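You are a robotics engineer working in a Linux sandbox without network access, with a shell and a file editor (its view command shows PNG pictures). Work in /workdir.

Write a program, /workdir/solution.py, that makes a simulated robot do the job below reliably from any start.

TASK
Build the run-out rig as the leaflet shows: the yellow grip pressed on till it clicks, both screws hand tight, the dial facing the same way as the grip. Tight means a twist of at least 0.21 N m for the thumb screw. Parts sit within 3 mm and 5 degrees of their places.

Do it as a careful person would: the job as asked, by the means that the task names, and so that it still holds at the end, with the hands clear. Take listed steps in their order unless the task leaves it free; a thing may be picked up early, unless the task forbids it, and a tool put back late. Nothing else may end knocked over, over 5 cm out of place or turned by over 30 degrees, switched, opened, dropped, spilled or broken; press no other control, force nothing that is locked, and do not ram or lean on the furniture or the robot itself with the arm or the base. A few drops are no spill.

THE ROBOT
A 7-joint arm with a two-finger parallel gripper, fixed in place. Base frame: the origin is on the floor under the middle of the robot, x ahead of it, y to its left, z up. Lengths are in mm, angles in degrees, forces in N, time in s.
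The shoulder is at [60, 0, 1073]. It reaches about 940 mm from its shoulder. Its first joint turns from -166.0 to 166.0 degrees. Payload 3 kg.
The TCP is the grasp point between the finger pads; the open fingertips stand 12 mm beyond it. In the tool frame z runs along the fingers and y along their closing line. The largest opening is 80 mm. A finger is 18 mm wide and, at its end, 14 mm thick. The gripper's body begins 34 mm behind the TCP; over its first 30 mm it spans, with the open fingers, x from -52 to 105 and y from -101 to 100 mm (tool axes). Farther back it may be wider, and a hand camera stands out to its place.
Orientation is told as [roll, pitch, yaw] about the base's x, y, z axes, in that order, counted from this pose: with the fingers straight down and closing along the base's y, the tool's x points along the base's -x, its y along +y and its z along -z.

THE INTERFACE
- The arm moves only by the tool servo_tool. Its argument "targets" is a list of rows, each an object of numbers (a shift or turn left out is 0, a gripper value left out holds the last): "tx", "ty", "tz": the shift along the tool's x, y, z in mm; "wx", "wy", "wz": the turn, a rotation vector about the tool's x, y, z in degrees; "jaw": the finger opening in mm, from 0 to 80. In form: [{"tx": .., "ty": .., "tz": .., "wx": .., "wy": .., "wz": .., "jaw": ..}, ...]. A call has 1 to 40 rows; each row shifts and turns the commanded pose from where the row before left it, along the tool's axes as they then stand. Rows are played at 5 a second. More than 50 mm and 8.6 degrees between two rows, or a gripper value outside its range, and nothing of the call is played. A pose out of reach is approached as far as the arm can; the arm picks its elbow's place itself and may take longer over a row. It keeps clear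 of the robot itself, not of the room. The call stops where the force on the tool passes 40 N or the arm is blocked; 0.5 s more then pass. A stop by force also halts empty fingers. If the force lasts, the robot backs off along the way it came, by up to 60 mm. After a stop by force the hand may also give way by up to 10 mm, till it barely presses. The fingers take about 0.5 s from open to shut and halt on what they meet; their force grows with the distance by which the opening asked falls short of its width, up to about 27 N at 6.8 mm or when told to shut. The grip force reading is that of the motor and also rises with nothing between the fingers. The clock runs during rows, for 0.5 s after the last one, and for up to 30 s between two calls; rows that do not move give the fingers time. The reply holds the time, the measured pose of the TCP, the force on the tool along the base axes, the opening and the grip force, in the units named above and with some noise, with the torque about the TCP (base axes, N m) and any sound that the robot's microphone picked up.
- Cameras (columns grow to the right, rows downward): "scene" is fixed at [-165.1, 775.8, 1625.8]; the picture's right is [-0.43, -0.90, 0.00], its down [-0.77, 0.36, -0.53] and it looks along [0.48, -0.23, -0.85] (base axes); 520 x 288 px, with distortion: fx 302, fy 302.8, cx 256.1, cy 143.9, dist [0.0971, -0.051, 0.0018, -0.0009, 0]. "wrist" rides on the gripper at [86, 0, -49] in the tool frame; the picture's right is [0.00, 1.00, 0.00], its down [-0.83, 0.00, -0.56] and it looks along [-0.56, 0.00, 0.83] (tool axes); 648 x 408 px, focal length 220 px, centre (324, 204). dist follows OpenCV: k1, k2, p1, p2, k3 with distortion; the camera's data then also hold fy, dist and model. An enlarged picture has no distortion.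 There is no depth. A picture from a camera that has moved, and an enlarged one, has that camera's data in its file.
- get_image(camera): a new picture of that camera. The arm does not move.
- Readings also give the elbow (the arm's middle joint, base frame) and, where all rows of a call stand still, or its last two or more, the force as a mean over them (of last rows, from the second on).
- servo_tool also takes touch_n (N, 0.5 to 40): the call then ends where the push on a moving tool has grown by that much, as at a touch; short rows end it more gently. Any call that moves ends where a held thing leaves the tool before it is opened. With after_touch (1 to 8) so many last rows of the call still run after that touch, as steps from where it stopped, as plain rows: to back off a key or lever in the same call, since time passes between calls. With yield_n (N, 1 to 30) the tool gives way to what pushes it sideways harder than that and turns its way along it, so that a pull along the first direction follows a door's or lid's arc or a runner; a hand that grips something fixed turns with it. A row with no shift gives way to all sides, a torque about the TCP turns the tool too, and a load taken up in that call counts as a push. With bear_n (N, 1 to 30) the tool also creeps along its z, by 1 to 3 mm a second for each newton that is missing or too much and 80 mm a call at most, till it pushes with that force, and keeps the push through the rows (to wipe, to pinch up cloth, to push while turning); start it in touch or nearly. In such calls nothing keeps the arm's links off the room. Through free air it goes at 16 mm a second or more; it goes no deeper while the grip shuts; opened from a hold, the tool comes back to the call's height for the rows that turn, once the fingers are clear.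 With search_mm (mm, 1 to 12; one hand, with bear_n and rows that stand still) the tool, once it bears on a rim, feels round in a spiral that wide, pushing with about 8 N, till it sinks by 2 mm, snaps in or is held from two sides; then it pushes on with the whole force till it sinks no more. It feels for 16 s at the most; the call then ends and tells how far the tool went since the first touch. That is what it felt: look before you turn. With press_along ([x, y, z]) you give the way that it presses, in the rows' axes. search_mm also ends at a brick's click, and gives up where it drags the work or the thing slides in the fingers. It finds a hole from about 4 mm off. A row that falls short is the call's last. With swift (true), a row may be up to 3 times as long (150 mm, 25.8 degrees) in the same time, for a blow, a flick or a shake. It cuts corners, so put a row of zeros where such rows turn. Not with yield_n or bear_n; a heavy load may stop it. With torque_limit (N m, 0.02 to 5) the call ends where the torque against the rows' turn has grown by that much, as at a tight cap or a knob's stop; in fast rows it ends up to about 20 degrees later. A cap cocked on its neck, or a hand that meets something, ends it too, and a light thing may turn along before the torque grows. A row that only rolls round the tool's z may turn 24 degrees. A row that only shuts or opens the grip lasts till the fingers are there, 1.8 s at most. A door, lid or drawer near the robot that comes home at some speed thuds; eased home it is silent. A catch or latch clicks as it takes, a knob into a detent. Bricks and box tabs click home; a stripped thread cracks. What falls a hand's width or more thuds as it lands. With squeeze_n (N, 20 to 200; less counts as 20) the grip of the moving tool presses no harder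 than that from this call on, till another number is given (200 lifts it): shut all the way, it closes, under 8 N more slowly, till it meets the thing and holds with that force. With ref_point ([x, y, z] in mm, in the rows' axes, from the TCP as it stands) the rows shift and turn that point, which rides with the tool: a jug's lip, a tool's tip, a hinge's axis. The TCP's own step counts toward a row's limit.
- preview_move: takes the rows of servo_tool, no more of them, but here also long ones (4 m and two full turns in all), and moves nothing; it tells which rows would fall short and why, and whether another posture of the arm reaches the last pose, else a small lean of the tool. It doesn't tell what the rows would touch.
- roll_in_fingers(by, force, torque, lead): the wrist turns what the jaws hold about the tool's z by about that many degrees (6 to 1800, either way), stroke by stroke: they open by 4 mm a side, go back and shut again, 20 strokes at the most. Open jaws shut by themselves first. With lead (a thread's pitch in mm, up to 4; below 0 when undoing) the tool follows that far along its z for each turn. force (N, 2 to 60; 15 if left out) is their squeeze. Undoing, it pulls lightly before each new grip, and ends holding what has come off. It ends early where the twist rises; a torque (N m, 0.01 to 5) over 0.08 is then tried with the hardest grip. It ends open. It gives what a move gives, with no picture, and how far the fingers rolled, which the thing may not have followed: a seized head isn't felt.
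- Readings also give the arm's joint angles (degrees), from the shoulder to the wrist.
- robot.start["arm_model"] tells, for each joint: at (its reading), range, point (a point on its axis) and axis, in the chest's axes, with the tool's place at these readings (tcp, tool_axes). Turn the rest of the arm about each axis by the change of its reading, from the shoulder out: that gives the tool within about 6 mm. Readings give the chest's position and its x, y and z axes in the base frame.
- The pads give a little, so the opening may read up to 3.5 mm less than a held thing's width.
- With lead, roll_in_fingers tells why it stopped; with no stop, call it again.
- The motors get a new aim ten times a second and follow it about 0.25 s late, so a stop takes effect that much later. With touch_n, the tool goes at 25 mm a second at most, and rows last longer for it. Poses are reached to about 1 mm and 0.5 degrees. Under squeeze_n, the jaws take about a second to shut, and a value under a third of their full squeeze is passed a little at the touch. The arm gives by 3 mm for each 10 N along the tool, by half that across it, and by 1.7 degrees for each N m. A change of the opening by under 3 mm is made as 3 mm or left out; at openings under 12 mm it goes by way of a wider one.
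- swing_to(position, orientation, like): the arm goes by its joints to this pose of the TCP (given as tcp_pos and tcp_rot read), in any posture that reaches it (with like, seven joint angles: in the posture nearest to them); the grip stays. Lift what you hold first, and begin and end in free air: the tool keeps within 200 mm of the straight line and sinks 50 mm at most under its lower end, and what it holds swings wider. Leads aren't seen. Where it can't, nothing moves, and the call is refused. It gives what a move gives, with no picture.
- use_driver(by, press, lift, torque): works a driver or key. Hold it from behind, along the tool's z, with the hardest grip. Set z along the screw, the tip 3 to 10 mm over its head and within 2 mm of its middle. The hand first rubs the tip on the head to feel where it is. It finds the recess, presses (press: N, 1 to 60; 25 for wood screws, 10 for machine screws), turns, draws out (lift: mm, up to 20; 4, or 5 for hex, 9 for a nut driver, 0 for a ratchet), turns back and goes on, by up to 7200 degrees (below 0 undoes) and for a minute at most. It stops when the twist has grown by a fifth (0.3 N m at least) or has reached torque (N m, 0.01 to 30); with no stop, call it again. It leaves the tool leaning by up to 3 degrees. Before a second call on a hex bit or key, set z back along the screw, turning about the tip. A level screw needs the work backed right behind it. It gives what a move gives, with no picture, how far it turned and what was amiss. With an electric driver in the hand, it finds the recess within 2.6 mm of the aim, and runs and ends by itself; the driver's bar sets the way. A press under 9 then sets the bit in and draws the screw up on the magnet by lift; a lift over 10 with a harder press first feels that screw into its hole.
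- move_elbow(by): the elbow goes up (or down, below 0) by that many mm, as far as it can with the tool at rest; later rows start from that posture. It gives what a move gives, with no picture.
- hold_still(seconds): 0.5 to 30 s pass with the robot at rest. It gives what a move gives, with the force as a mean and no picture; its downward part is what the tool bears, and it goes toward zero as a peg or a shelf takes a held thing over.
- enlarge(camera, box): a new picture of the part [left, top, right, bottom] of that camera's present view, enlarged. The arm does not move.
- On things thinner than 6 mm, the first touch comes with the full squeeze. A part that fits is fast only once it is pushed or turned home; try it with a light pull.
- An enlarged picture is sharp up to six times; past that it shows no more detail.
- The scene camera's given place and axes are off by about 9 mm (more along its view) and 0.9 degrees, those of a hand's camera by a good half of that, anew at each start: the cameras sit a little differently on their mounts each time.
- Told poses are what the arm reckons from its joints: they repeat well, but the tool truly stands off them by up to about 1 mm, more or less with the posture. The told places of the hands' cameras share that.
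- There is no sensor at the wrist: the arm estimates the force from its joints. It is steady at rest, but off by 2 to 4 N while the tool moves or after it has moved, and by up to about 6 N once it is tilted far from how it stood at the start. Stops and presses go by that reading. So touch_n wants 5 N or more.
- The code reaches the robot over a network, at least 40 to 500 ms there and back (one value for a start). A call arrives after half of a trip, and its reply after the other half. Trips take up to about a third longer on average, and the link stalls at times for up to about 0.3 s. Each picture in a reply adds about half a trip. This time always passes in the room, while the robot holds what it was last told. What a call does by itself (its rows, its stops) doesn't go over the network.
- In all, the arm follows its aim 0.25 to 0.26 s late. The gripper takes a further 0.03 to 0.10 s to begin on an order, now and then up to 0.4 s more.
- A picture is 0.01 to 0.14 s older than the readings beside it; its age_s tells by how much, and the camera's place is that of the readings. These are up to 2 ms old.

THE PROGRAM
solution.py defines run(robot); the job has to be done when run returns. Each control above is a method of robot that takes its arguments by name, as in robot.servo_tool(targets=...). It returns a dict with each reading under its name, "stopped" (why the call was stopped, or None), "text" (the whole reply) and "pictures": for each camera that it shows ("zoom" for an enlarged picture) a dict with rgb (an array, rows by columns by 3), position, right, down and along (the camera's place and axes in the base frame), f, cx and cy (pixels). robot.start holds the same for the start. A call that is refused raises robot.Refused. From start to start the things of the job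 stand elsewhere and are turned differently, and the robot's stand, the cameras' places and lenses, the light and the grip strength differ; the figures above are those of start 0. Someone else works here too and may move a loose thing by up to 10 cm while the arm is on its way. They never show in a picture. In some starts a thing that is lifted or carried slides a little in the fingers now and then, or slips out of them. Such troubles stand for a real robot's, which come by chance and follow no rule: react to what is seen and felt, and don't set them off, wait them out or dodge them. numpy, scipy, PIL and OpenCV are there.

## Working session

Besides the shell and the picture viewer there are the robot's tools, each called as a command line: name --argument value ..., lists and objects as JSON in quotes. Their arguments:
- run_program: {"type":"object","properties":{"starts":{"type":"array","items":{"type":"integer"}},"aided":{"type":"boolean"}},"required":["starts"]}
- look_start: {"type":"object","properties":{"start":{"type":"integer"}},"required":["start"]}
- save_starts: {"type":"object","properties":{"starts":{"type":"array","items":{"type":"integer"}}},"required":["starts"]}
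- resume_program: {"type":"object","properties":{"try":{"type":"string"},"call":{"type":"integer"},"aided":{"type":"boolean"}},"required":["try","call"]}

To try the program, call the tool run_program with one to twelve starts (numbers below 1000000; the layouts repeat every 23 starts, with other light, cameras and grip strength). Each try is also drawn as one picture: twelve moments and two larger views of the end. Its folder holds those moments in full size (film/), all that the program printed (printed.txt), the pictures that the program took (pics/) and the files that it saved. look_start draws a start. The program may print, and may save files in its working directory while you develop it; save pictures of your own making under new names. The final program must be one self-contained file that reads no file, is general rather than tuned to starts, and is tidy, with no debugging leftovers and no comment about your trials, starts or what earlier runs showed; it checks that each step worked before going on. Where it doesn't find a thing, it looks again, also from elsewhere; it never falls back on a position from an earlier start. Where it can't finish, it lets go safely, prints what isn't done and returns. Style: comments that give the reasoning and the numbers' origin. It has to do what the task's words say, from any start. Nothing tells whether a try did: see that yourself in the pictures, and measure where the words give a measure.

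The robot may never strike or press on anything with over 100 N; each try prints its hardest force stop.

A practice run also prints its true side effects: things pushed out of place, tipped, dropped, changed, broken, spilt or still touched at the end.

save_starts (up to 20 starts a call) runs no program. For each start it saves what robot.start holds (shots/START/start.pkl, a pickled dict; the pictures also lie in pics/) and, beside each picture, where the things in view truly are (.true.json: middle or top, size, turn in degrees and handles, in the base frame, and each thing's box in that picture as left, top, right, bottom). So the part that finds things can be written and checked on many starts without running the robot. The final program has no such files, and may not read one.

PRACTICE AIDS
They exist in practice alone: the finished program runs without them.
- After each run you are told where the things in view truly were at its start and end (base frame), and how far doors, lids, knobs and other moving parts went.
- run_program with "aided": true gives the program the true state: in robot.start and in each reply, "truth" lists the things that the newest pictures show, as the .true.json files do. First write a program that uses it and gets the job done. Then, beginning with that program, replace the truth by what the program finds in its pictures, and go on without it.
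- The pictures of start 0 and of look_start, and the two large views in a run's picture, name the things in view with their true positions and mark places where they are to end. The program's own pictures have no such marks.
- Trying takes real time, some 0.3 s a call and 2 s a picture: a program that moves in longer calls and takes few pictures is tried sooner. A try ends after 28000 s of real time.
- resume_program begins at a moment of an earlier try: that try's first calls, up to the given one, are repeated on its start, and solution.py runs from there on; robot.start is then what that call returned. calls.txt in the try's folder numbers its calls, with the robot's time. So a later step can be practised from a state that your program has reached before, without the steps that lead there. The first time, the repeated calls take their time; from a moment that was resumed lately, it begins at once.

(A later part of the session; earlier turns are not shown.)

run_program --starts '[100,28,52,57,63,64,65,66]' --aided false

```text
start 100: the program ran to its end; ended at 1149 s after 466 calls; force stops 0; side effects: none; picture: runs/045_start100/film.png
truly, at the start (base frame, mm): rig base middle [368.0, 431.0, 754.0], turned 63.0 degrees; vee block middle [87.0, 527.0, 756.0], turned 123.0 degrees; vee block middle [391.0, 619.0, 756.0], turned -41.0 degrees; end stop middle [141.0, 637.0, 759.0], turned -10.0 degrees; test bar middle [161.0, 731.0, 818.0], turned -23.0 degrees; bridge pillar middle [44.0, 782.0, 769.0], turned 41.0 degrees; bridge pillar middle [180.0, 418.0, 769.0], turned -147.0 degrees; gauge bridge middle [499.0, 214.0, 746.0], turned -75.0 degrees; brass bush middle [59.0, 476.0, 751.0], turned -44.0 degrees; dial gauge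 middle [672.0, 252.0, 750.0], turned -165.0 degrees; turning grip middle [172.0, 577.0, 749.0], turned 22.0 degrees; thumb screw middle [294.0, 280.0, 749.0], turned -92.0 degrees; thumb screw middle [620.0, 394.0, 749.0], turned 114.0 degrees; pillar block middle [231.0, 702.0, 755.0], turned -23.0 degrees
truly, at the end (base frame, mm): rig base middle [368.0, 431.0, 754.0], turned 63.0 degrees; vee block middle [405.0, 412.0, 776.0], turned 63.0 degrees; vee block middle [340.0, 445.0, 776.0], turned -117.0 degrees; end stop middle [313.0, 459.0, 779.0], turned 63.0 degrees; test bar middle [388.0, 421.0, 786.0], turned -117.0 degrees; bridge pillar middle [348.0, 379.0, 783.0], turned -147.0 degrees; bridge pillar middle [398.0, 477.0, 783.0], turned 172.0 degrees; gauge bridge middle [373.0, 428.0, 812.0], turned -117.0 degrees; brass bush middle [373.0, 428.0, 818.0], turned -73.0 degrees; dial gauge middle [372.0, 428.0, 846.0], turned 63.0 degrees; turning grip middle [450.0, 389.0, 786.0], turned 63.0 degrees; thumb screw middle [397.0, 478.0, 793.0], turned 141.0 degrees; thumb screw middle [347.0, 380.0, 793.0], turned 54.0 degrees; dial block middle [567.0, 288.0, 761.0], turned -70.0 degrees; leaflet middle [526.0, 709.0, 873.0], turned -36.0 degrees
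The rig is built.

start 28: the program ran to its end; ended at 1105 s after 469 calls; force stops 0; side effects: none; picture: runs/045_start28/film.png
truly, at the start (base frame, mm): rig base middle [500.0, 183.0, 754.0], turned 178.0 degrees; vee block middle [510.0, 384.0, 756.0], turned 168.0 degrees; vee block middle [572.0, 341.0, 756.0], turned 80.0 degrees; end stop middle [741.0, 254.0, 759.0], turned 128.0 degrees; test bar middle [722.0, 491.0, 818.0], turned -108.0 degrees; bridge pillar middle [592.0, 468.0, 769.0], turned -16.0 degrees; bridge pillar middle [489.0, 532.0, 769.0], turned -44.0 degrees; gauge bridge middle [450.0, -157.0, 746.0], turned -75.0 degrees; brass bush middle [372.0, 460.0, 751.0], turned 28.0 degrees; dial gauge middle [676.0, 148.0, 750.0], turned -66.0 degrees; turning grip middle [668.0, 233.0, 749.0], turned 168.0 degrees; thumb screw middle [473.0, 13.0, 749.0], turned 28.0 degrees; thumb screw middle [580.0, -278.0, 749.0], turned -97.0 degrees; dial block middle [637.0, -115.0, 761.0], turned -90.0 degrees
truly, at the end (base frame, mm): rig base middle [500.0, 183.0, 754.0], turned 178.0 degrees; vee block middle [502.0, 224.0, 776.0], turned 177.0 degrees; vee block middle [499.0, 152.0, 776.0], turned 177.0 degrees; end stop middle [497.0, 122.0, 779.0], turned 178.0 degrees; test bar middle [501.0, 204.0, 786.0], turned 177.0 degrees; bridge pillar middle [445.0, 190.0, 783.0], turned -17.0 degrees; bridge pillar middle [555.0, 186.0, 783.0], turned 63.0 degrees; gauge bridge middle [500.0, 188.0, 812.0], turned -2.0 degrees; brass bush middle [500.0, 188.0, 818.0], turned 15.0 degrees; dial gauge middle [501.0, 187.0, 846.0], turned 177.0 degrees; turning grip middle [504.0, 273.0, 786.0], turned 177.0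 degrees; thumb screw middle [445.0, 190.0, 793.0], turned 44.0 degrees; thumb screw middle [555.0, 186.0, 793.0], turned -176.0 degrees; pillar block middle [699.0, 419.0, 755.0], turned -108.0 degrees; leaflet middle [902.0, 148.0, 873.0], turned -83.0 degrees
Setback in fitting the test bar: the test bar has shifted too far in the fingers.
The rig is built.

start 52: the program ran to its end; ended at 1104 s after 452 calls; force stops 0; side effects: none; picture: runs/045_start52/film.png
truly, at the start (base frame, mm): rig base middle [395.0, 460.0, 754.0], turned -135.0 degrees; vee block middle [218.0, 534.0, 756.0], turned 147.0 degrees; vee block middle [42.0, 541.0, 756.0], turned -16.0 degrees; end stop middle [246.0, 399.0, 759.0], turned -61.0 degrees; test bar middle [275.0, 740.0, 818.0], turned -55.0 degrees; bridge pillar middle [511.0, 518.0, 769.0], turned -117.0 degrees; bridge pillar middle [564.0, 477.0, 769.0], turned 124.0 degrees; gauge bridge middle [534.0, 103.0, 746.0], turned 95.0 degrees; brass bush middle [159.0, 596.0, 751.0], turned -133.0 degrees; dial gauge middle [674.0, 231.0, 750.0], turned -48.0 degrees; turning grip middle [414.0, 278.0, 749.0], turned 120.0 degrees; thumb screw middle [528.0, 336.0, 749.0], turned 180.0 degrees; thumb screw middle [354.0, 189.0, 749.0], turned 138.0 degrees; dial block middle [531.0, 280.0, 761.0], turned -39.0 degrees; leaflet middle [566.0, 680.0, 873.0], turned -43.0 degrees; pillar block middle [318.0, 679.0, 755.0], turned -55.0 degrees
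truly, at the end (base frame, mm): rig base middle [395.0, 460.0, 754.0], turned -135.0 degrees; vee block middle [417.0, 438.0, 776.0], turned 45.0 degrees; vee block middle [367.0, 489.0, 776.0], turned -135.0 degrees; end stop middle [438.0, 416.0, 779.0], turned 45.0 degrees; test bar middle [380.0, 475.0, 786.0], turned 45.0 degrees; bridge pillar middle [353.0, 425.0, 783.0], turned -60.0 degrees; bridge pillar middle [431.0, 502.0, 783.0], turned -76.0 degrees; gauge bridge middle [392.0, 463.0, 812.0], turned 45.0 degrees; brass bush middle [391.0, 463.0, 818.0], turned -50.0 degrees; dial gauge middle [391.0, 463.0, 846.0], turned -136.0 degrees; turning grip middle [331.0, 524.0, 786.0], turned -135.0 degrees; thumb screw middle [431.0, 502.0, 793.0], turned 152.0 degrees; thumb screw middle [353.0, 424.0, 793.0], turned -147.0 degrees; pillar block middle [318.0, 679.0, 755.0], turned -55.0 degrees; leaflet middle [566.0, 680.0, 873.0], turned -43.0 degrees; dial block middle [531.0, 280.0, 761.0], turned -39.0 degrees
The rig is built.

start 57: the program ran to its end; ended at 955 s after 437 calls; force stops 0; side effects: none; picture: runs/045_start57/film.png
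truly, at the start (base frame, mm): rig base middle [352.0, 370.0, 754.0], turned 130.0 degrees; vee block middle [173.0, 507.0, 756.0], turned 76.0 degrees; vee block middle [57.0, 537.0, 756.0], turned 155.0 degrees; end stop middle [306.0, 523.0, 759.0], turned 172.0 degrees; test bar middle [273.0, 688.0, 818.0], turned -55.0 degrees; bridge pillar middle [144.0, 627.0, 769.0], turned -117.0 degrees; bridge pillar middle [372.0, 679.0, 769.0], turned 160.0 degrees; gauge bridge middle [661.0, 54.0, 746.0], turned -133.0 degrees; brass bush middle [272.0, 564.0, 751.0], turned -119.0 degrees; dial gauge middle [533.0, 289.0, 750.0], turned 134.0 degrees; turning grip middle [226.0, 317.0, 749.0], turned -42.0 degrees; thumb screw middle [642.0, 403.0, 749.0], turned 64.0 degrees; thumb screw middle [511.0, 79.0, 749.0], turned -42.0 degrees; pillar block middle [316.0, 627.0, 755.0], turned -55.0 degrees
truly, at the end (base frame, mm): rig base middle [352.0, 370.0, 754.0], turned 130.0 degrees; vee block middle [328.0, 350.0, 776.0], turned -50.0 degrees; vee block middle [383.0, 396.0, 776.0], turned 130.0 degrees; end stop middle [305.0, 330.0, 779.0], turned 130.0 degrees; test bar middle [368.0, 383.0, 786.0], turned -50.0 degrees; bridge pillar middle [392.0, 331.0, 783.0], turned -155.0 degrees; bridge pillar middle [320.0, 415.0, 783.0], turned 125.0 degrees; gauge bridge middle [356.0, 373.0, 812.0], turned -50.0 degrees; brass bush middle [356.0, 373.0, 818.0], turned -124.0 degrees; dial gauge middle [356.0, 372.0, 846.0], turned 130.0 degrees; turning grip middle [421.0, 428.0, 786.0], turned -50.0 degrees; thumb screw middle [320.0, 415.0, 793.0], turned 166.0 degrees; thumb screw middle [392.0, 331.0, 793.0], turned -164.0 degrees; leaflet middle [638.0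, 639.0, 873.0], turned -50.0 degrees; pillar block middle [316.0, 626.0, 755.0], turned -55.0 degrees; dial block middle [673.0, 228.0, 761.0], turned -45.0 degrees
The rig is built.

start 63: the program ran to its end; ended at 1028 s after 488 calls; force stops 0; side effects: none; picture: runs/045_start63/film.png
truly, at the start (base frame, mm): rig base middle [586.0, 21.0, 754.0], turned -62.0 degrees; vee block middle [529.0, 414.0, 756.0], turned -40.0 degrees; vee block middle [624.0, 374.0, 756.0], turned -155.0 degrees; end stop middle [594.0, 200.0, 759.0], turned 154.0 degrees; test bar middle [698.0, 411.0, 818.0], turned -88.0 degrees; bridge pillar middle [662.0, 151.0, 769.0], turned -81.0 degrees; bridge pillar middle [424.0, 262.0, 769.0], turned 61.0 degrees; gauge bridge middle [502.0, -168.0, 746.0], turned -42.0 degrees; brass bush middle [759.0, -101.0, 751.0], turned 173.0 degrees; dial gauge middle [541.0, -303.0, 750.0], turned -148.0 degrees; turning grip middle [606.0, 307.0, 749.0], turned -149.0 degrees; thumb screw middle [804.0, -1.0, 749.0], turned -12.0 degrees; thumb screw middle [448.0, 25.0, 749.0], turned 22.0 degrees; pillar block middle [700.0, 336.0, 755.0], turned -88.0 degrees
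truly, at the end (base frame, mm): rig base middle [587.0, 21.0, 754.0], turned -62.0 degrees; vee block middle [614.0, 36.0, 776.0], turned -62.0 degrees; vee block middle [550.0, 2.0, 776.0], turned -62.0 degrees; end stop middle [640.0, 50.0, 779.0], turned 118.0 degrees; test bar middle [568.0, 11.0, 786.0], turned 118.0 degrees; bridge pillar middle [608.0, -30.0, 783.0], turned 35.0 degrees; bridge pillar middle [556.0, 67.0, 783.0], turned 24.0 degrees; gauge bridge middle [582.0, 19.0, 812.0], turned 119.0 degrees; brass bush middle [582.0, 19.0, 818.0], turned 88.0 degrees; dial gauge middle [582.0, 19.0, 846.0], turned -61.0 degrees; turning grip middle [507.0, -22.0, 786.0], turned 118.0 degrees; thumb screw middle [556.0, 67.0, 793.0], turned 137.0 degrees; thumb screw middle [608.0, -30.0, 793.0], turned 92.0 degrees; dial block middle [687.0, -215.0, 761.0], turned -90.0 degrees
Setback in fitting the bridge: the bridge has slipped out of the fingers.
The rig is built.

start 64: the program ran to its end; ended at 1447 s after 674 calls; force stops 0; side effects: none; picture: runs/045_start64/film.png
truly, at the start (base frame, mm): rig base middle [257.0, 450.0, 754.0], turned 136.0 degrees; vee block middle [497.0, 582.0, 756.0], turned -46.0 degrees; vee block middle [117.0, 705.0, 756.0], turned -38.0 degrees; end stop middle [118.0, 619.0, 759.0], turned 114.0 degrees; test bar middle [169.0, 838.0, 818.0], turned -51.0 degrees; bridge pillar middle [203.0, 633.0, 769.0], turned -139.0 degrees; bridge pillar middle [281.0, 607.0, 769.0], turned -180.0 degrees; gauge bridge middle [397.0, 270.0, 746.0], turned -22.0 degrees; dial gauge middle [789.0, 256.0, 750.0], turned 5.0 degrees; turning grip middle [477.0, 491.0, 749.0], turned -156.0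 degrees; thumb screw middle [453.0, 636.0, 749.0], turned 41.0 degrees; thumb screw middle [699.0, 406.0, 749.0], turned 17.0 degrees
truly, at the end (base frame, mm): rig base middle [257.0, 450.0, 754.0], turned 136.0 degrees; vee block middle [285.0, 479.0, 776.0], turned 136.0 degrees; vee block middle [235.0, 427.0, 776.0], turned 136.0 degrees; end stop middle [214.0, 406.0, 779.0], turned 136.0 degrees; test bar middle [273.0, 467.0, 786.0], turned -44.0 degrees; bridge pillar middle [300.0, 415.0, 783.0], turned 34.0 degrees; bridge pillar middle [220.0, 491.0, 783.0], turned 80.0 degrees; gauge bridge middle [122.0, 636.0, 753.0], turned 174.0 degrees; brass bush middle [-11.0, 738.0, 751.0], turned 88.0 degrees; dial gauge middle [789.0, 256.0, 750.0], turned 5.0 degrees; turning grip middle [321.0, 517.0, 786.0], turned -44.0 degrees; thumb screw middle [453.0, 636.0, 749.0], turned 41.0 degrees; thumb screw middle [699.0, 406.0, 749.0], turned 17.0 degrees; pillar block middle [216.0, 780.0, 755.0], turned -51.0 degrees
Setback in fitting the bridge: the bridge has slipped out of the fingers.
Setback in fitting the bridge: the bridge is not in its seat.
Setback in fitting the bridge: no grasp reaches the bridge.
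Setback in fitting the bridge: no grasp reaches the bridge.
Setback in fitting the bridge: no grasp reaches the bridge.
Setback in fitting the bridge: no grasp reaches the bridge.
Setback in fitting the bridge: no grasp reaches the bridge.
Setback in fitting the bridge: no grasp reaches the bridge.
Not done: fitting the bridge, fitting the first screw, fitting the second screw, tightening the first screw, tightening the second screw, fitting the bush, fitting the dial, turning the dial to the front, making sure that the bar is still at its stop.

start 65: the program ran to its end; ended at 1107 s after 499 calls; force stops 0; side effects: none; picture: runs/045_start65/film.png
truly, at the start (base frame, mm): rig base middle [812.0, 75.0, 754.0], turned 86.0 degrees; vee block middle [674.0, 209.0, 756.0], turned -177.0 degrees; vee block middle [580.0, 158.0, 756.0], turned -41.0 degrees; end stop middle [646.0, 259.0, 759.0], turned 83.0 degrees; test bar middle [788.0, 423.0, 818.0], turned -90.0 degrees; bridge pillar middle [602.0, 304.0, 769.0], turned 152.0 degrees; bridge pillar middle [873.0, 358.0, 769.0], turned -19.0 degrees; gauge bridge middle [576.0, -255.0, 746.0], turned -123.0 degrees; brass bush middle [789.0, -55.0, 751.0], turned -83.0 degrees; dial gauge middle [652.0, -65.0, 750.0], turned -43.0 degrees; turning grip middle [554.0, 54.0, 749.0], turned -134.0 degrees; thumb screw middle [705.0, -200.0, 749.0], turned 62.0 degrees; thumb screw middle [606.0, 44.0, 749.0], turned 103.0 degrees
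truly, at the end (base frame, mm): rig base middle [811.0, 75.0, 754.0], turned 86.0 degrees; vee block middle [781.0, 77.0, 776.0], turned 86.0 degrees; vee block middle [852.0, 72.0, 776.0], turned 86.0 degrees; end stop middle [750.0, 79.0, 779.0], turned 86.0 degrees; test bar middle [832.0, 73.0, 786.0], turned -94.0 degrees; bridge pillar middle [812.0, 20.0, 783.0], turned 71.0 degrees; bridge pillar middle [821.0, 130.0, 783.0], turned -98.0 degrees; gauge bridge middle [817.0, 75.0, 812.0], turned -95.0 degrees; brass bush middle [817.0, 75.0, 818.0], turned -132.0 degrees; dial gauge middle [816.0, 74.0, 846.0], turned 85.0 degrees; turning grip middle [901.0, 68.0, 786.0], turned 86.0 degrees; thumb screw middle [812.0, 20.0, 793.0], turned 29.0 degrees; thumb screw middle [821.0, 129.0, 793.0], turned -80.0 degrees; leaflet middle [1015.0, 143.0, 873.0], turned -91.0 degrees; pillar block middle [788.0, 348.0, 755.0], turned -90.0 degrees; dial block middle [787.0, -215.0, 761.0], turned -90.0 degrees
Setback in fitting the end stop: the end stop has slipped out of the fingers.
The rig is built.

start 66: the program ran to its end; ended at 1119 s after 491 calls; force stops 0; side effects: none; picture: runs/045_start66/film.png
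truly, at the start (base frame, mm): rig base middle [596.0, 454.0, 754.0], turned 43.0 degrees; vee block middle [475.0, 323.0, 756.0], turned -159.0 degrees; vee block middle [435.0, 381.0, 756.0], turned -13.0 degrees; end stop middle [332.0, 649.0, 759.0], turned 133.0 degrees; test bar middle [372.0, 754.0, 818.0], turned -60.0 degrees; bridge pillar middle [298.0, 547.0, 769.0], turned -47.0 degrees; bridge pillar middle [242.0, 716.0, 769.0], turned 11.0 degrees; gauge bridge middle [583.0, 249.0, 746.0], turned 58.0 degrees; brass bush middle [269.0, 426.0, 751.0], turned -92.0 degrees; dial gauge middle [758.0, 398.0, 750.0], turned -154.0 degrees; turning grip middle [403.0, 470.0, 749.0], turned 14.0 degrees; thumb screw middle [721.0, 151.0, 749.0], turned -84.0 degrees; thumb screw middle [500.0, 571.0, 749.0], turned -177.0 degrees
truly, at the end (base frame, mm): rig base middle [596.0, 454.0, 754.0], turned 43.0 degrees; vee block middle [625.0, 425.0, 776.0], turned -137.0 degrees; vee block middle [575.0, 477.0, 776.0], turned 43.0 degrees; end stop middle [554.0, 499.0, 779.0], turned -137.0 degrees; test bar middle [611.0, 439.0, 786.0], turned -137.0 degrees; bridge pillar middle [640.0, 488.0, 783.0], turned 160.0 degrees; bridge pillar middle [560.0, 413.0, 783.0], turned 120.0 degrees; gauge bridge middle [600.0, 451.0, 812.0], turned 43.0 degrees; dial gauge middle [600.0, 450.0, 846.0], turned 42.0 degrees; turning grip middle [658.0, 389.0, 786.0], turned -136.0 degrees; thumb screw middle [640.0, 489.0, 793.0], turned 57.0 degrees; thumb screw middle [560.0, 413.0, 793.0], turned 61.0 degrees; dial block middle [742.0, 254.0, 761.0], turned -20.0 degrees; leaflet middle [752.0, 675.0, 873.0], turned -51.0 degrees; pillar block middle [409.0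, 688.0, 755.0], turned -60.0 degrees
The rig is built.
```

```bash
cd /workdir; ls runs/045_start64/pics | grep png | tr '\n' ' ' | sed 's/_zoom.png//g'; echo; grep -n "BRIDGE" src/c_parts.py; sed -n 1,125p src/c_parts.py
```

```text
000_scene.png 000_wrist.png 002 005 007 011 014 016 019 021 024 027 030 032 037 042 053 054 066 070 081 082 095 098 109 110 122 125 134 138 139 140 141 153 156 166 175 185 186 215 216 218 219 222 232 233 245 248 258 259 260 261 272 276 288 289 291 292 296 298 301 303 305 307 309 312 315 325 326 339 341 342 344 345 350 351 353 354 356 357 359 360 362 363 366 369 372 374 376 378 380 382 385 389 391 394 396 398 400 402 404 407 410 412 414 417 419 421 425 434 442 452 460 463 473 474 485 487 493 495 498 500 502 504 506 508 511 514 516 519 522 524 526 528 530 533 536 541 543 546 548 550 552 554 556 559 563 565 568 570 572 574 576 578 581 583 589 591 594 596 598 600 602 604 607 610 612 615 617 620 622 624 626 629 631 636 638 641 644 646 648 650 652 655 658 660 663 665 667 669 671 673 676 679 684 686 689 691 693 695 697 699 702 705 707 710 713 715 717 719 721 724 726 
189:BRIDGE, SCREW, BUSH, DIAL = make_bridge(), make_screw(), make_bush(), make_dial()


# ---------------------------------------------------------------- the kit

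# Sizes were measured in calibrated close-ups of the parts.
TABLE = 740.0
PLATE = 20.0                    # top of the base plate above the table
POST_X, POST_Y = 55.0, -5.0     # the pillars' counterbores; the rig's front is the base's -y
VEE_Y, STOP_Y = (31.0, -41.0), 61.0
BAR_HOLE = -75.0                # along the white block
BAR_IN_BLOCK = shift(BAR_HOLE, 0, 4)
FACING_FRONT = frame(X, Z, -Y)  # lays a part's z axis along -y
SPARE = 1.0                     # penalty of a hold that serves to move a part but not to fit it


def on_table(T):
    """The pose that has the place and heading of T, but stands flat on the table."""
    return shift(*T[:2, 3], TABLE) @ turn(Z, heading(T[:3, 0]))


class Kind(Shape):
    """A sort of part.

    It looks the same after a turn by `period` degrees about its z axis (0: round). rests are
    the ways it can lie on a level surface, the usual one first. holds are the places for the
    fingers: (middle of the touch, closing line, width, penalty). sockets are the middles of the
    holes in its underside, if nothing else tells that from its top.
    """

    def __init__(self, name, colour, period):
        super().__init__(name)
        self.colour, self.period, self.rests, self.holds, self.sockets = colour, period, [], [], []

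    @cached_property
    def bulk(self):
        """Forty points spread through the part, drawn in from its surface."""
        points = np.random.default_rng(0).uniform(self.corners.min(0), self.corners.max(0), (20000, 3))
        return points[self.contains(points, -1)][:40]

    @cached_property
    def hull(self):
        return self.skin(4)

    @cached_property
    def grasps(self):
        """Tool poses in the part's frame, with their widths and penalties."""
        out = []
        for point, line, width, penalty in self.holds:
            ahead = unit(np.cross(line, X if line is Y else Y))
            # Of a round part's two mirrored grasps one is the other, spun by half a turn.
            sides = (1,) if not self.period and line is not Z else (1, -1)
            for tilt, side in itertools.product(range(0, 360, 9), sides):
                z = carry(turn(line, tilt), ahead)
                tool = frame(np.cross(side * line, z), side * line, z, point)
                # Nearer the fingertips and their corners the hold is weaker, but they clear what the part rests on.
                for dx, dz, weak in ((0, 0, 0), (0, 3.5, 0.13), (0, 6, 0.4), (4, 3.5, 0.33), (-4, 3.5, 0.33),
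                                     (6, 7, SPARE + 2), (-6, 7, SPARE + 2)):
                    out.append((tool @ shift(-dx, 0, -dz), width, penalty + weak))
        return tuple(np.array(a) for a in zip(*out))

    def twins(self, T, step=15):
        """The poses in which the part looks as it does at T; of a lying round part, the first has its y level."""
        if not self.period and abs(T[2, 2]) < 0.9:
            T = T @ turn(Z, heading(T[2, :3]))
        return np.array([T @ turn(Z, a) for a in range(0, 360, self.period or step)])

    def turned_over(self, T):
        return T @ about(self.middle, OVER)

    def lies(self, *turns):
        for T in turns:
            x, y, _ = carry(T, self.middle)
            self.rests.append(shift(-x, -y, -carry(T, self.corners)[:, 2].min()) @ T)
        return self

    def held(self, line, width, penalty, *points):
        self.holds += [(np.array(p, float), line, width, penalty) for p in points]
        return self


def make_base():
    kind = Kind("base", "slate", 360).box(150, 150, 2, PLATE, 1, gap=3).block((-70, 70), (-70, 70), (0, 2))
    for x in (-POST_X, POST_X):
        kind.ring(10.2, PLATE, shift(x, POST_Y)).ring(9.2, PLATE - 0.3, shift(x, POST_Y))
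    for (x, y), side in itertools.product([(12, VEE_Y[0]), (12, VEE_Y[1]), (8, STOP_Y)], (1, -1)):
        kind.rod(3, PLATE, 29, shift(side * x, y), rims=(0, 1.3))
    return kind.lies(UP)


def make_holder(name, colour, height, holes):
    kind = Kind(name, colour, 360).box(200, 56, 0, height, 1, gap=2)
    for x, radius in holes:
        kind.ring(radius, height, shift(x))
    return kind.held(Y, 56, 0, *((x, 0, height - 10) for x in (0, -35, 35))).lies(UP)


def make_leaflet():
    board = shift(y=-96.5, z=2) @ turn(X, 60)
    kind = Kind("leaflet", "white", 360).block((-210, 210), (0, 302), (-3, 0), board)
    corners = [(-210, 0, 0), (210, 0, 0), (210, 302, 0), (-210, 302, 0)]
    for a, b in zip(corners, corners[1:] + corners[:1]):
        kind.line(a, b, board, gap=5)
    kind.core = carry(board, (0, 20, 0))    # often only its foot is in view
    return kind.block((-210, 210), (-92, 96.5), (0, 2)).lies(UP)


def make_vee():
    kind = Kind("vee block", "steel", 180)
    kind.wire([(-20, 0), (20, 0), (20, 33), (15, 33), (0, 18), (-15, 33), (-20, 33)], -11, 11, FACING_FRONT)
    for half in (UP, turn(Z, 180)):
        kind.solid([(0, 0), (20, 0), (20, 33), (15, 33), (0, 18)], -11, 11, half @ FACING_FRONT)
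        kind.hole(3.6, 0, half @ shift(12))
    kind.held(X, 40, 0, (0, 0, 19)).held(Y, 22, 0.3, (0, 0, 14)).held(X, 40, SPARE, (0, 5, 26), (0, 5, 7))
    kind.held(Z, 33, SPARE + 2, (16, 0, 16.5), (16, 4, 16.5), (16, -4, 16.5))
    return kind.lies(UP, turn(X, 90), turn(Y, 90), OVER)


def make_stop():
    kind = Kind("end stop", "red", 180).box(30, 16, 0, 38, 1)
    kind.sockets = [(-8, 0, 0), (8, 0, 0)]
    for socket in kind.sockets:
        kind.hole(3.6, 0, shift(*socket), gap=0.6)
    kind.held(X, 30, 0, (0, 0, 24)).held(Y, 16, 0.3, (0, 0, 24))
    kind.held(X, 30, SPARE, (0, 3, 31), (0, 3, 7)).held(Y, 16, SPARE, (8, 0, 31), (8, 0, 7))
    kind.held(Z, 38, SPARE + 1, (0, 0, 19), (8, 0, 19))
```

View /workdir/runs/045_start64/film.png

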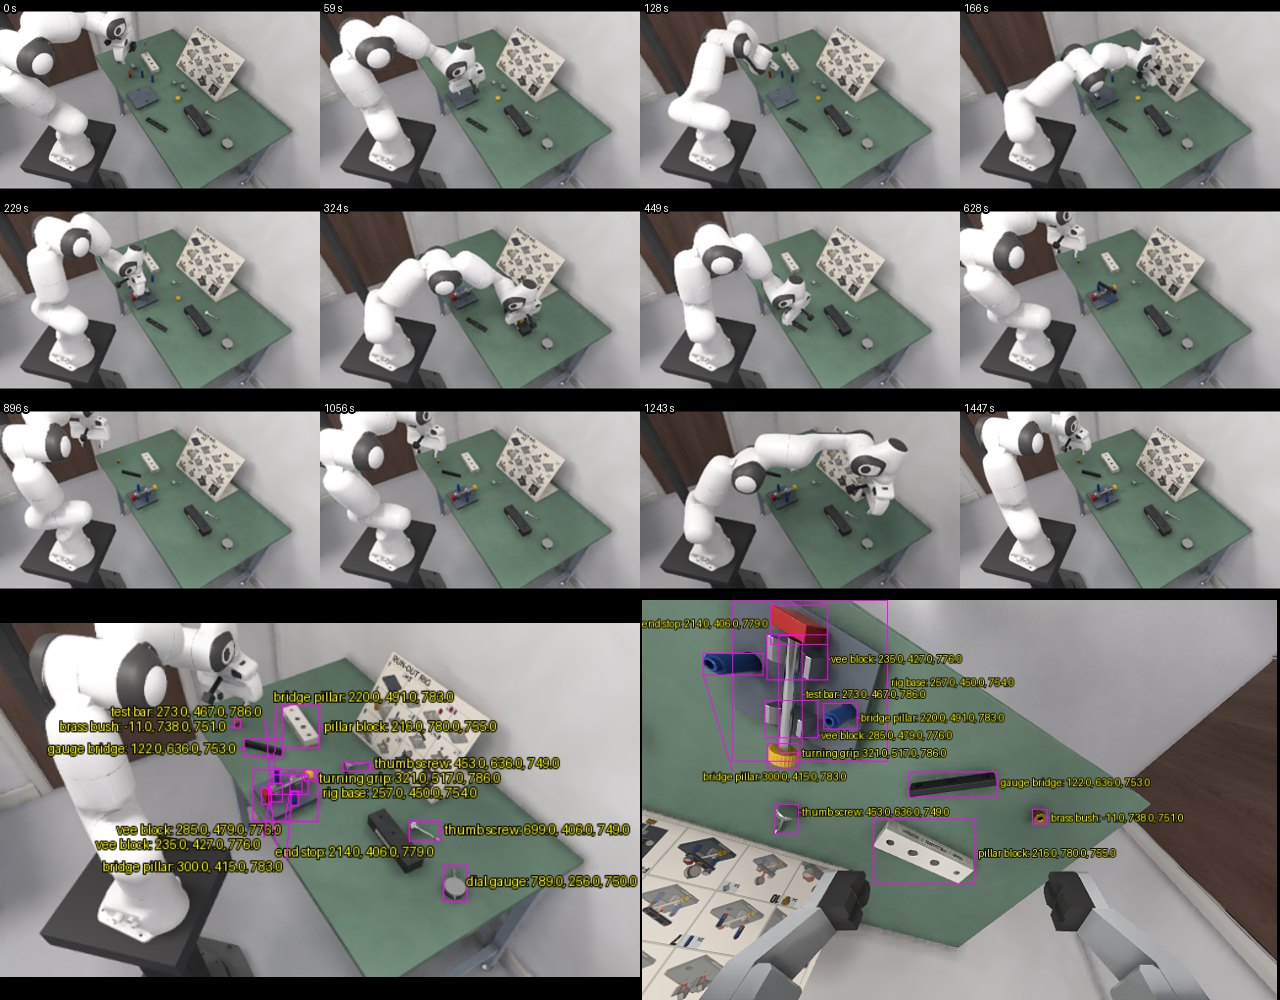

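```bash
cd /workdir; P=runs/045_start64/pics; python3 dev/mont.py pics/m.png 5 0.4 $(for n in 315 325 326 339 341 342 344 345 350 353 356 360 363 366 389 391 410 412 414 417 419 421 425 434 442 452 460 463 473 474 485 487 493 511 514; do echo $P/${n}_zoom.png; done); sed -n 125,189p src/c_parts.py; cat dev/drops.py
```

```text
    kind.held(Z, 38, SPARE + 1, (0, 0, 19), (8, 0, 19))
    return kind.lies(UP, turn(X, 90), turn(Y, 90), OVER)


def make_bar():
    kind = Kind("test bar", "steel", 0).rod(6, 0, 134, rims=(0.8, 0.5)).rod(4, 134, 148, rims=(None, 1.2))
    kind.held(Y, 12, 0, (0, 0, 64)).held(Y, 12, 0.3, (0, 0, 72), (0, 0, 54))
    kind.held(Y, 12, SPARE, (0, 0, 32), (0, 0, 105)).held(Y, 12, SPARE + 1, (0, 0, 10), (0, 0, 126))
    return kind.lies(turn(Y, 90))


def make_grip():
    kind = Kind("grip", "yellow", 0).rod(15.2, 0, 18, rims=(1.2, 1.2)).hole(4.5, 0, gap=0.5)
    kind.sockets = [(0, 0, 0)]
    kind.held(Y, 30, 0, (0, 0, 9)).held(Y, 30, 0.2, (0, 0, 13)).held(Z, 18, SPARE + 1, (0, 0, 9))
    return kind.lies(UP, OVER, turn(Y, 90))


def make_pillar():
    kind = Kind("pillar", "blue", 0).rod(9, 0, 52, rims=(1, 0.5)).rod(6, 52, 59, rims=(0, 1)).ring(3.8, 59)
    kind.held(Y, 18, 0, (0, 0, 40)).held(Y, 18, SPARE, (0, 0, 8), (0, 0, 24)).held(Z, 59, SPARE, (0, 0, 29.5))
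    return kind.lies(UP, turn(Y, 90), OVER)


def make_bridge():
    kind = Kind("bridge", "black", 180).box(140, 26, 0, 12, 0.8, gap=2)
    for (x, radius), z in itertools.product([(-POST_X, 7.1), (0, 8.1), (POST_X, 7.1)], (0, 12)):
        kind.ring(radius, z, shift(x))
    kind.held(Y, 26, 0, (0, 0, 8)).held(Y, 26, 0.8, (22, 0, 8), (-22, 0, 8)).held(Z, 12, 0.5, (20, 0, 6))
    return kind.lies(UP, turn(X, 90))


def make_screw():
    kind = Kind("thumb screw", "steel", 0).rod(2.9, 0, 69, rims=(1.2, 0)).ring(2.9, 15).rod(9.45, 69, 77)
    kind.rod(13.9, 77, 90, rims=(0, 1.5))
    kind.held(Y, 28, 0, (0, 0, 83.5)).held(Y, 6, SPARE, (0, 0, 55)).held(Z, 21, SPARE, (9, 0, 79.5), (-9, 0, 79.5))
    return kind.lies(turn(Y, 81.8), OVER)


def make_bush():
    kind = Kind("bush", "brass", 0).rod(7, 0, 11, rims=(0.8, 0)).rod(11, 11, 23, rims=(0.8, 0.8))
    kind.ring(5.7, 23).ring(4.1, 22.4).ring(4.1, 0)
    kind.held(Y, 22, 0, (0, 0, 18)).held(Y, 14, SPARE, (0, 0, 3)).held(Z, 23, SPARE + 1, (0, 0, 11.5))
    return kind.lies(UP, OVER, turn(Y, 90))


def make_dial():
    body = shift(z=71) @ FACING_FRONT
    kind = Kind("dial", "white", 360).rod(2, 0, 14, rims=(0.8, None)).rod(4, 14, 37, rims=(0.8, 0))
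    kind.rod(7.5, 37, 46, rims=(0, None)).rod(4, 96, 106, rims=(None, 0.5))
    kind.rod(28, 4.5, 9.5, body, rims=(0, None)).ring(25.3, 10, body).rod(26.7, -10, 4.5, body, rims=(0, None))
    kind.held(X, 56, 0, (0, -4, 71)).held(X, 56, 0.6, (0, 1, 71)).held(Y, 20, 0.5, (0, 0, 80))
    for slant in (-50, -25, 25, 50):
        kind.held(carry(turn(Y, slant), X), 56, SPARE, (0, -4, 71))
    return kind.lies(turn(X, -90), turn(X, 90))


UP, OVER = np.eye(4), turn(X, 180)
BASE, LEAFLET = make_base(), make_leaflet()
WHITE_BLOCK = make_holder("white block", "white", 30, [(BAR_HOLE, 7), (-20, 10), (30, 10), (78, 8)])
BLACK_BLOCK = make_holder("black block", "black", 42, [(-75, 4), (-10, 4), (65, 5)])
HOLDERS = WHITE_BLOCK, BLACK_BLOCK
FIXTURES = LEAFLET, BASE, *HOLDERS
VEE, STOP, BAR, GRIP, PILLAR = make_vee(), make_stop(), make_bar(), make_grip(), make_pillar()
BRIDGE, SCREW, BUSH, DIAL = make_bridge(), make_screw(), make_bush(), make_dial()
# can every kind be picked from every rest (after a drop) and brought to its seat?
exec(open('/workdir/dev/tools.py').read())
class R: start=pickle.load(open('/workdir/shots/0/start.pkl','rb')); Refused=Exception
def tilt(T): return round(angle(T[:3,2],-Z))
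rng=np.random.default_rng(int(sys.argv[1]))
for a in sys.argv[1:]:
    run=RUNS[int(a)]; job=Job(R); sc=job.scene
    d=pickle.load(open(f'/workdir/dev/scenes/scene_{run}.pkl','rb')); sc.tones,sc.outline,fix=d[-3:]
    for t,(n,p) in zip(sc.things,d): t.pose=p
    B=sc.base.pose
    for step in STEPS:
        th=[t for t in sc.all(step.kind) if t.seat is None][0]; others=[t for t in sc.all(step.kind) if t.seat is None][1:]
        if not others:
          for i,rest in enumerate(step.kind.rests):
            th.pose=shift(*job.planner.free_spot(th))@turn(Z,rng.uniform(0,360))@rest; o=f'{run[9:]} {step.name} rest{i}:'
            for k in range(6):
                try: t2,tr=job.next_carry(step)
                except Setback as e: o+=' NONE'; break
                o+=f' {"" if t2.kind is step.kind else t2.kind.name}{tilt(t2.pose@tr.grasp)}>{tilt(tr.goal@tr.grasp)}({tr.cost:.1f})'; t2.pose=tr.goal
                if t2.kind is BAR and not tr.final: t2.pose=shift(z=-5)@t2.pose
                if tr.final: break
            print(o,flush=True)
        th.pose=B@step.seat; th.seat=step.seat
```

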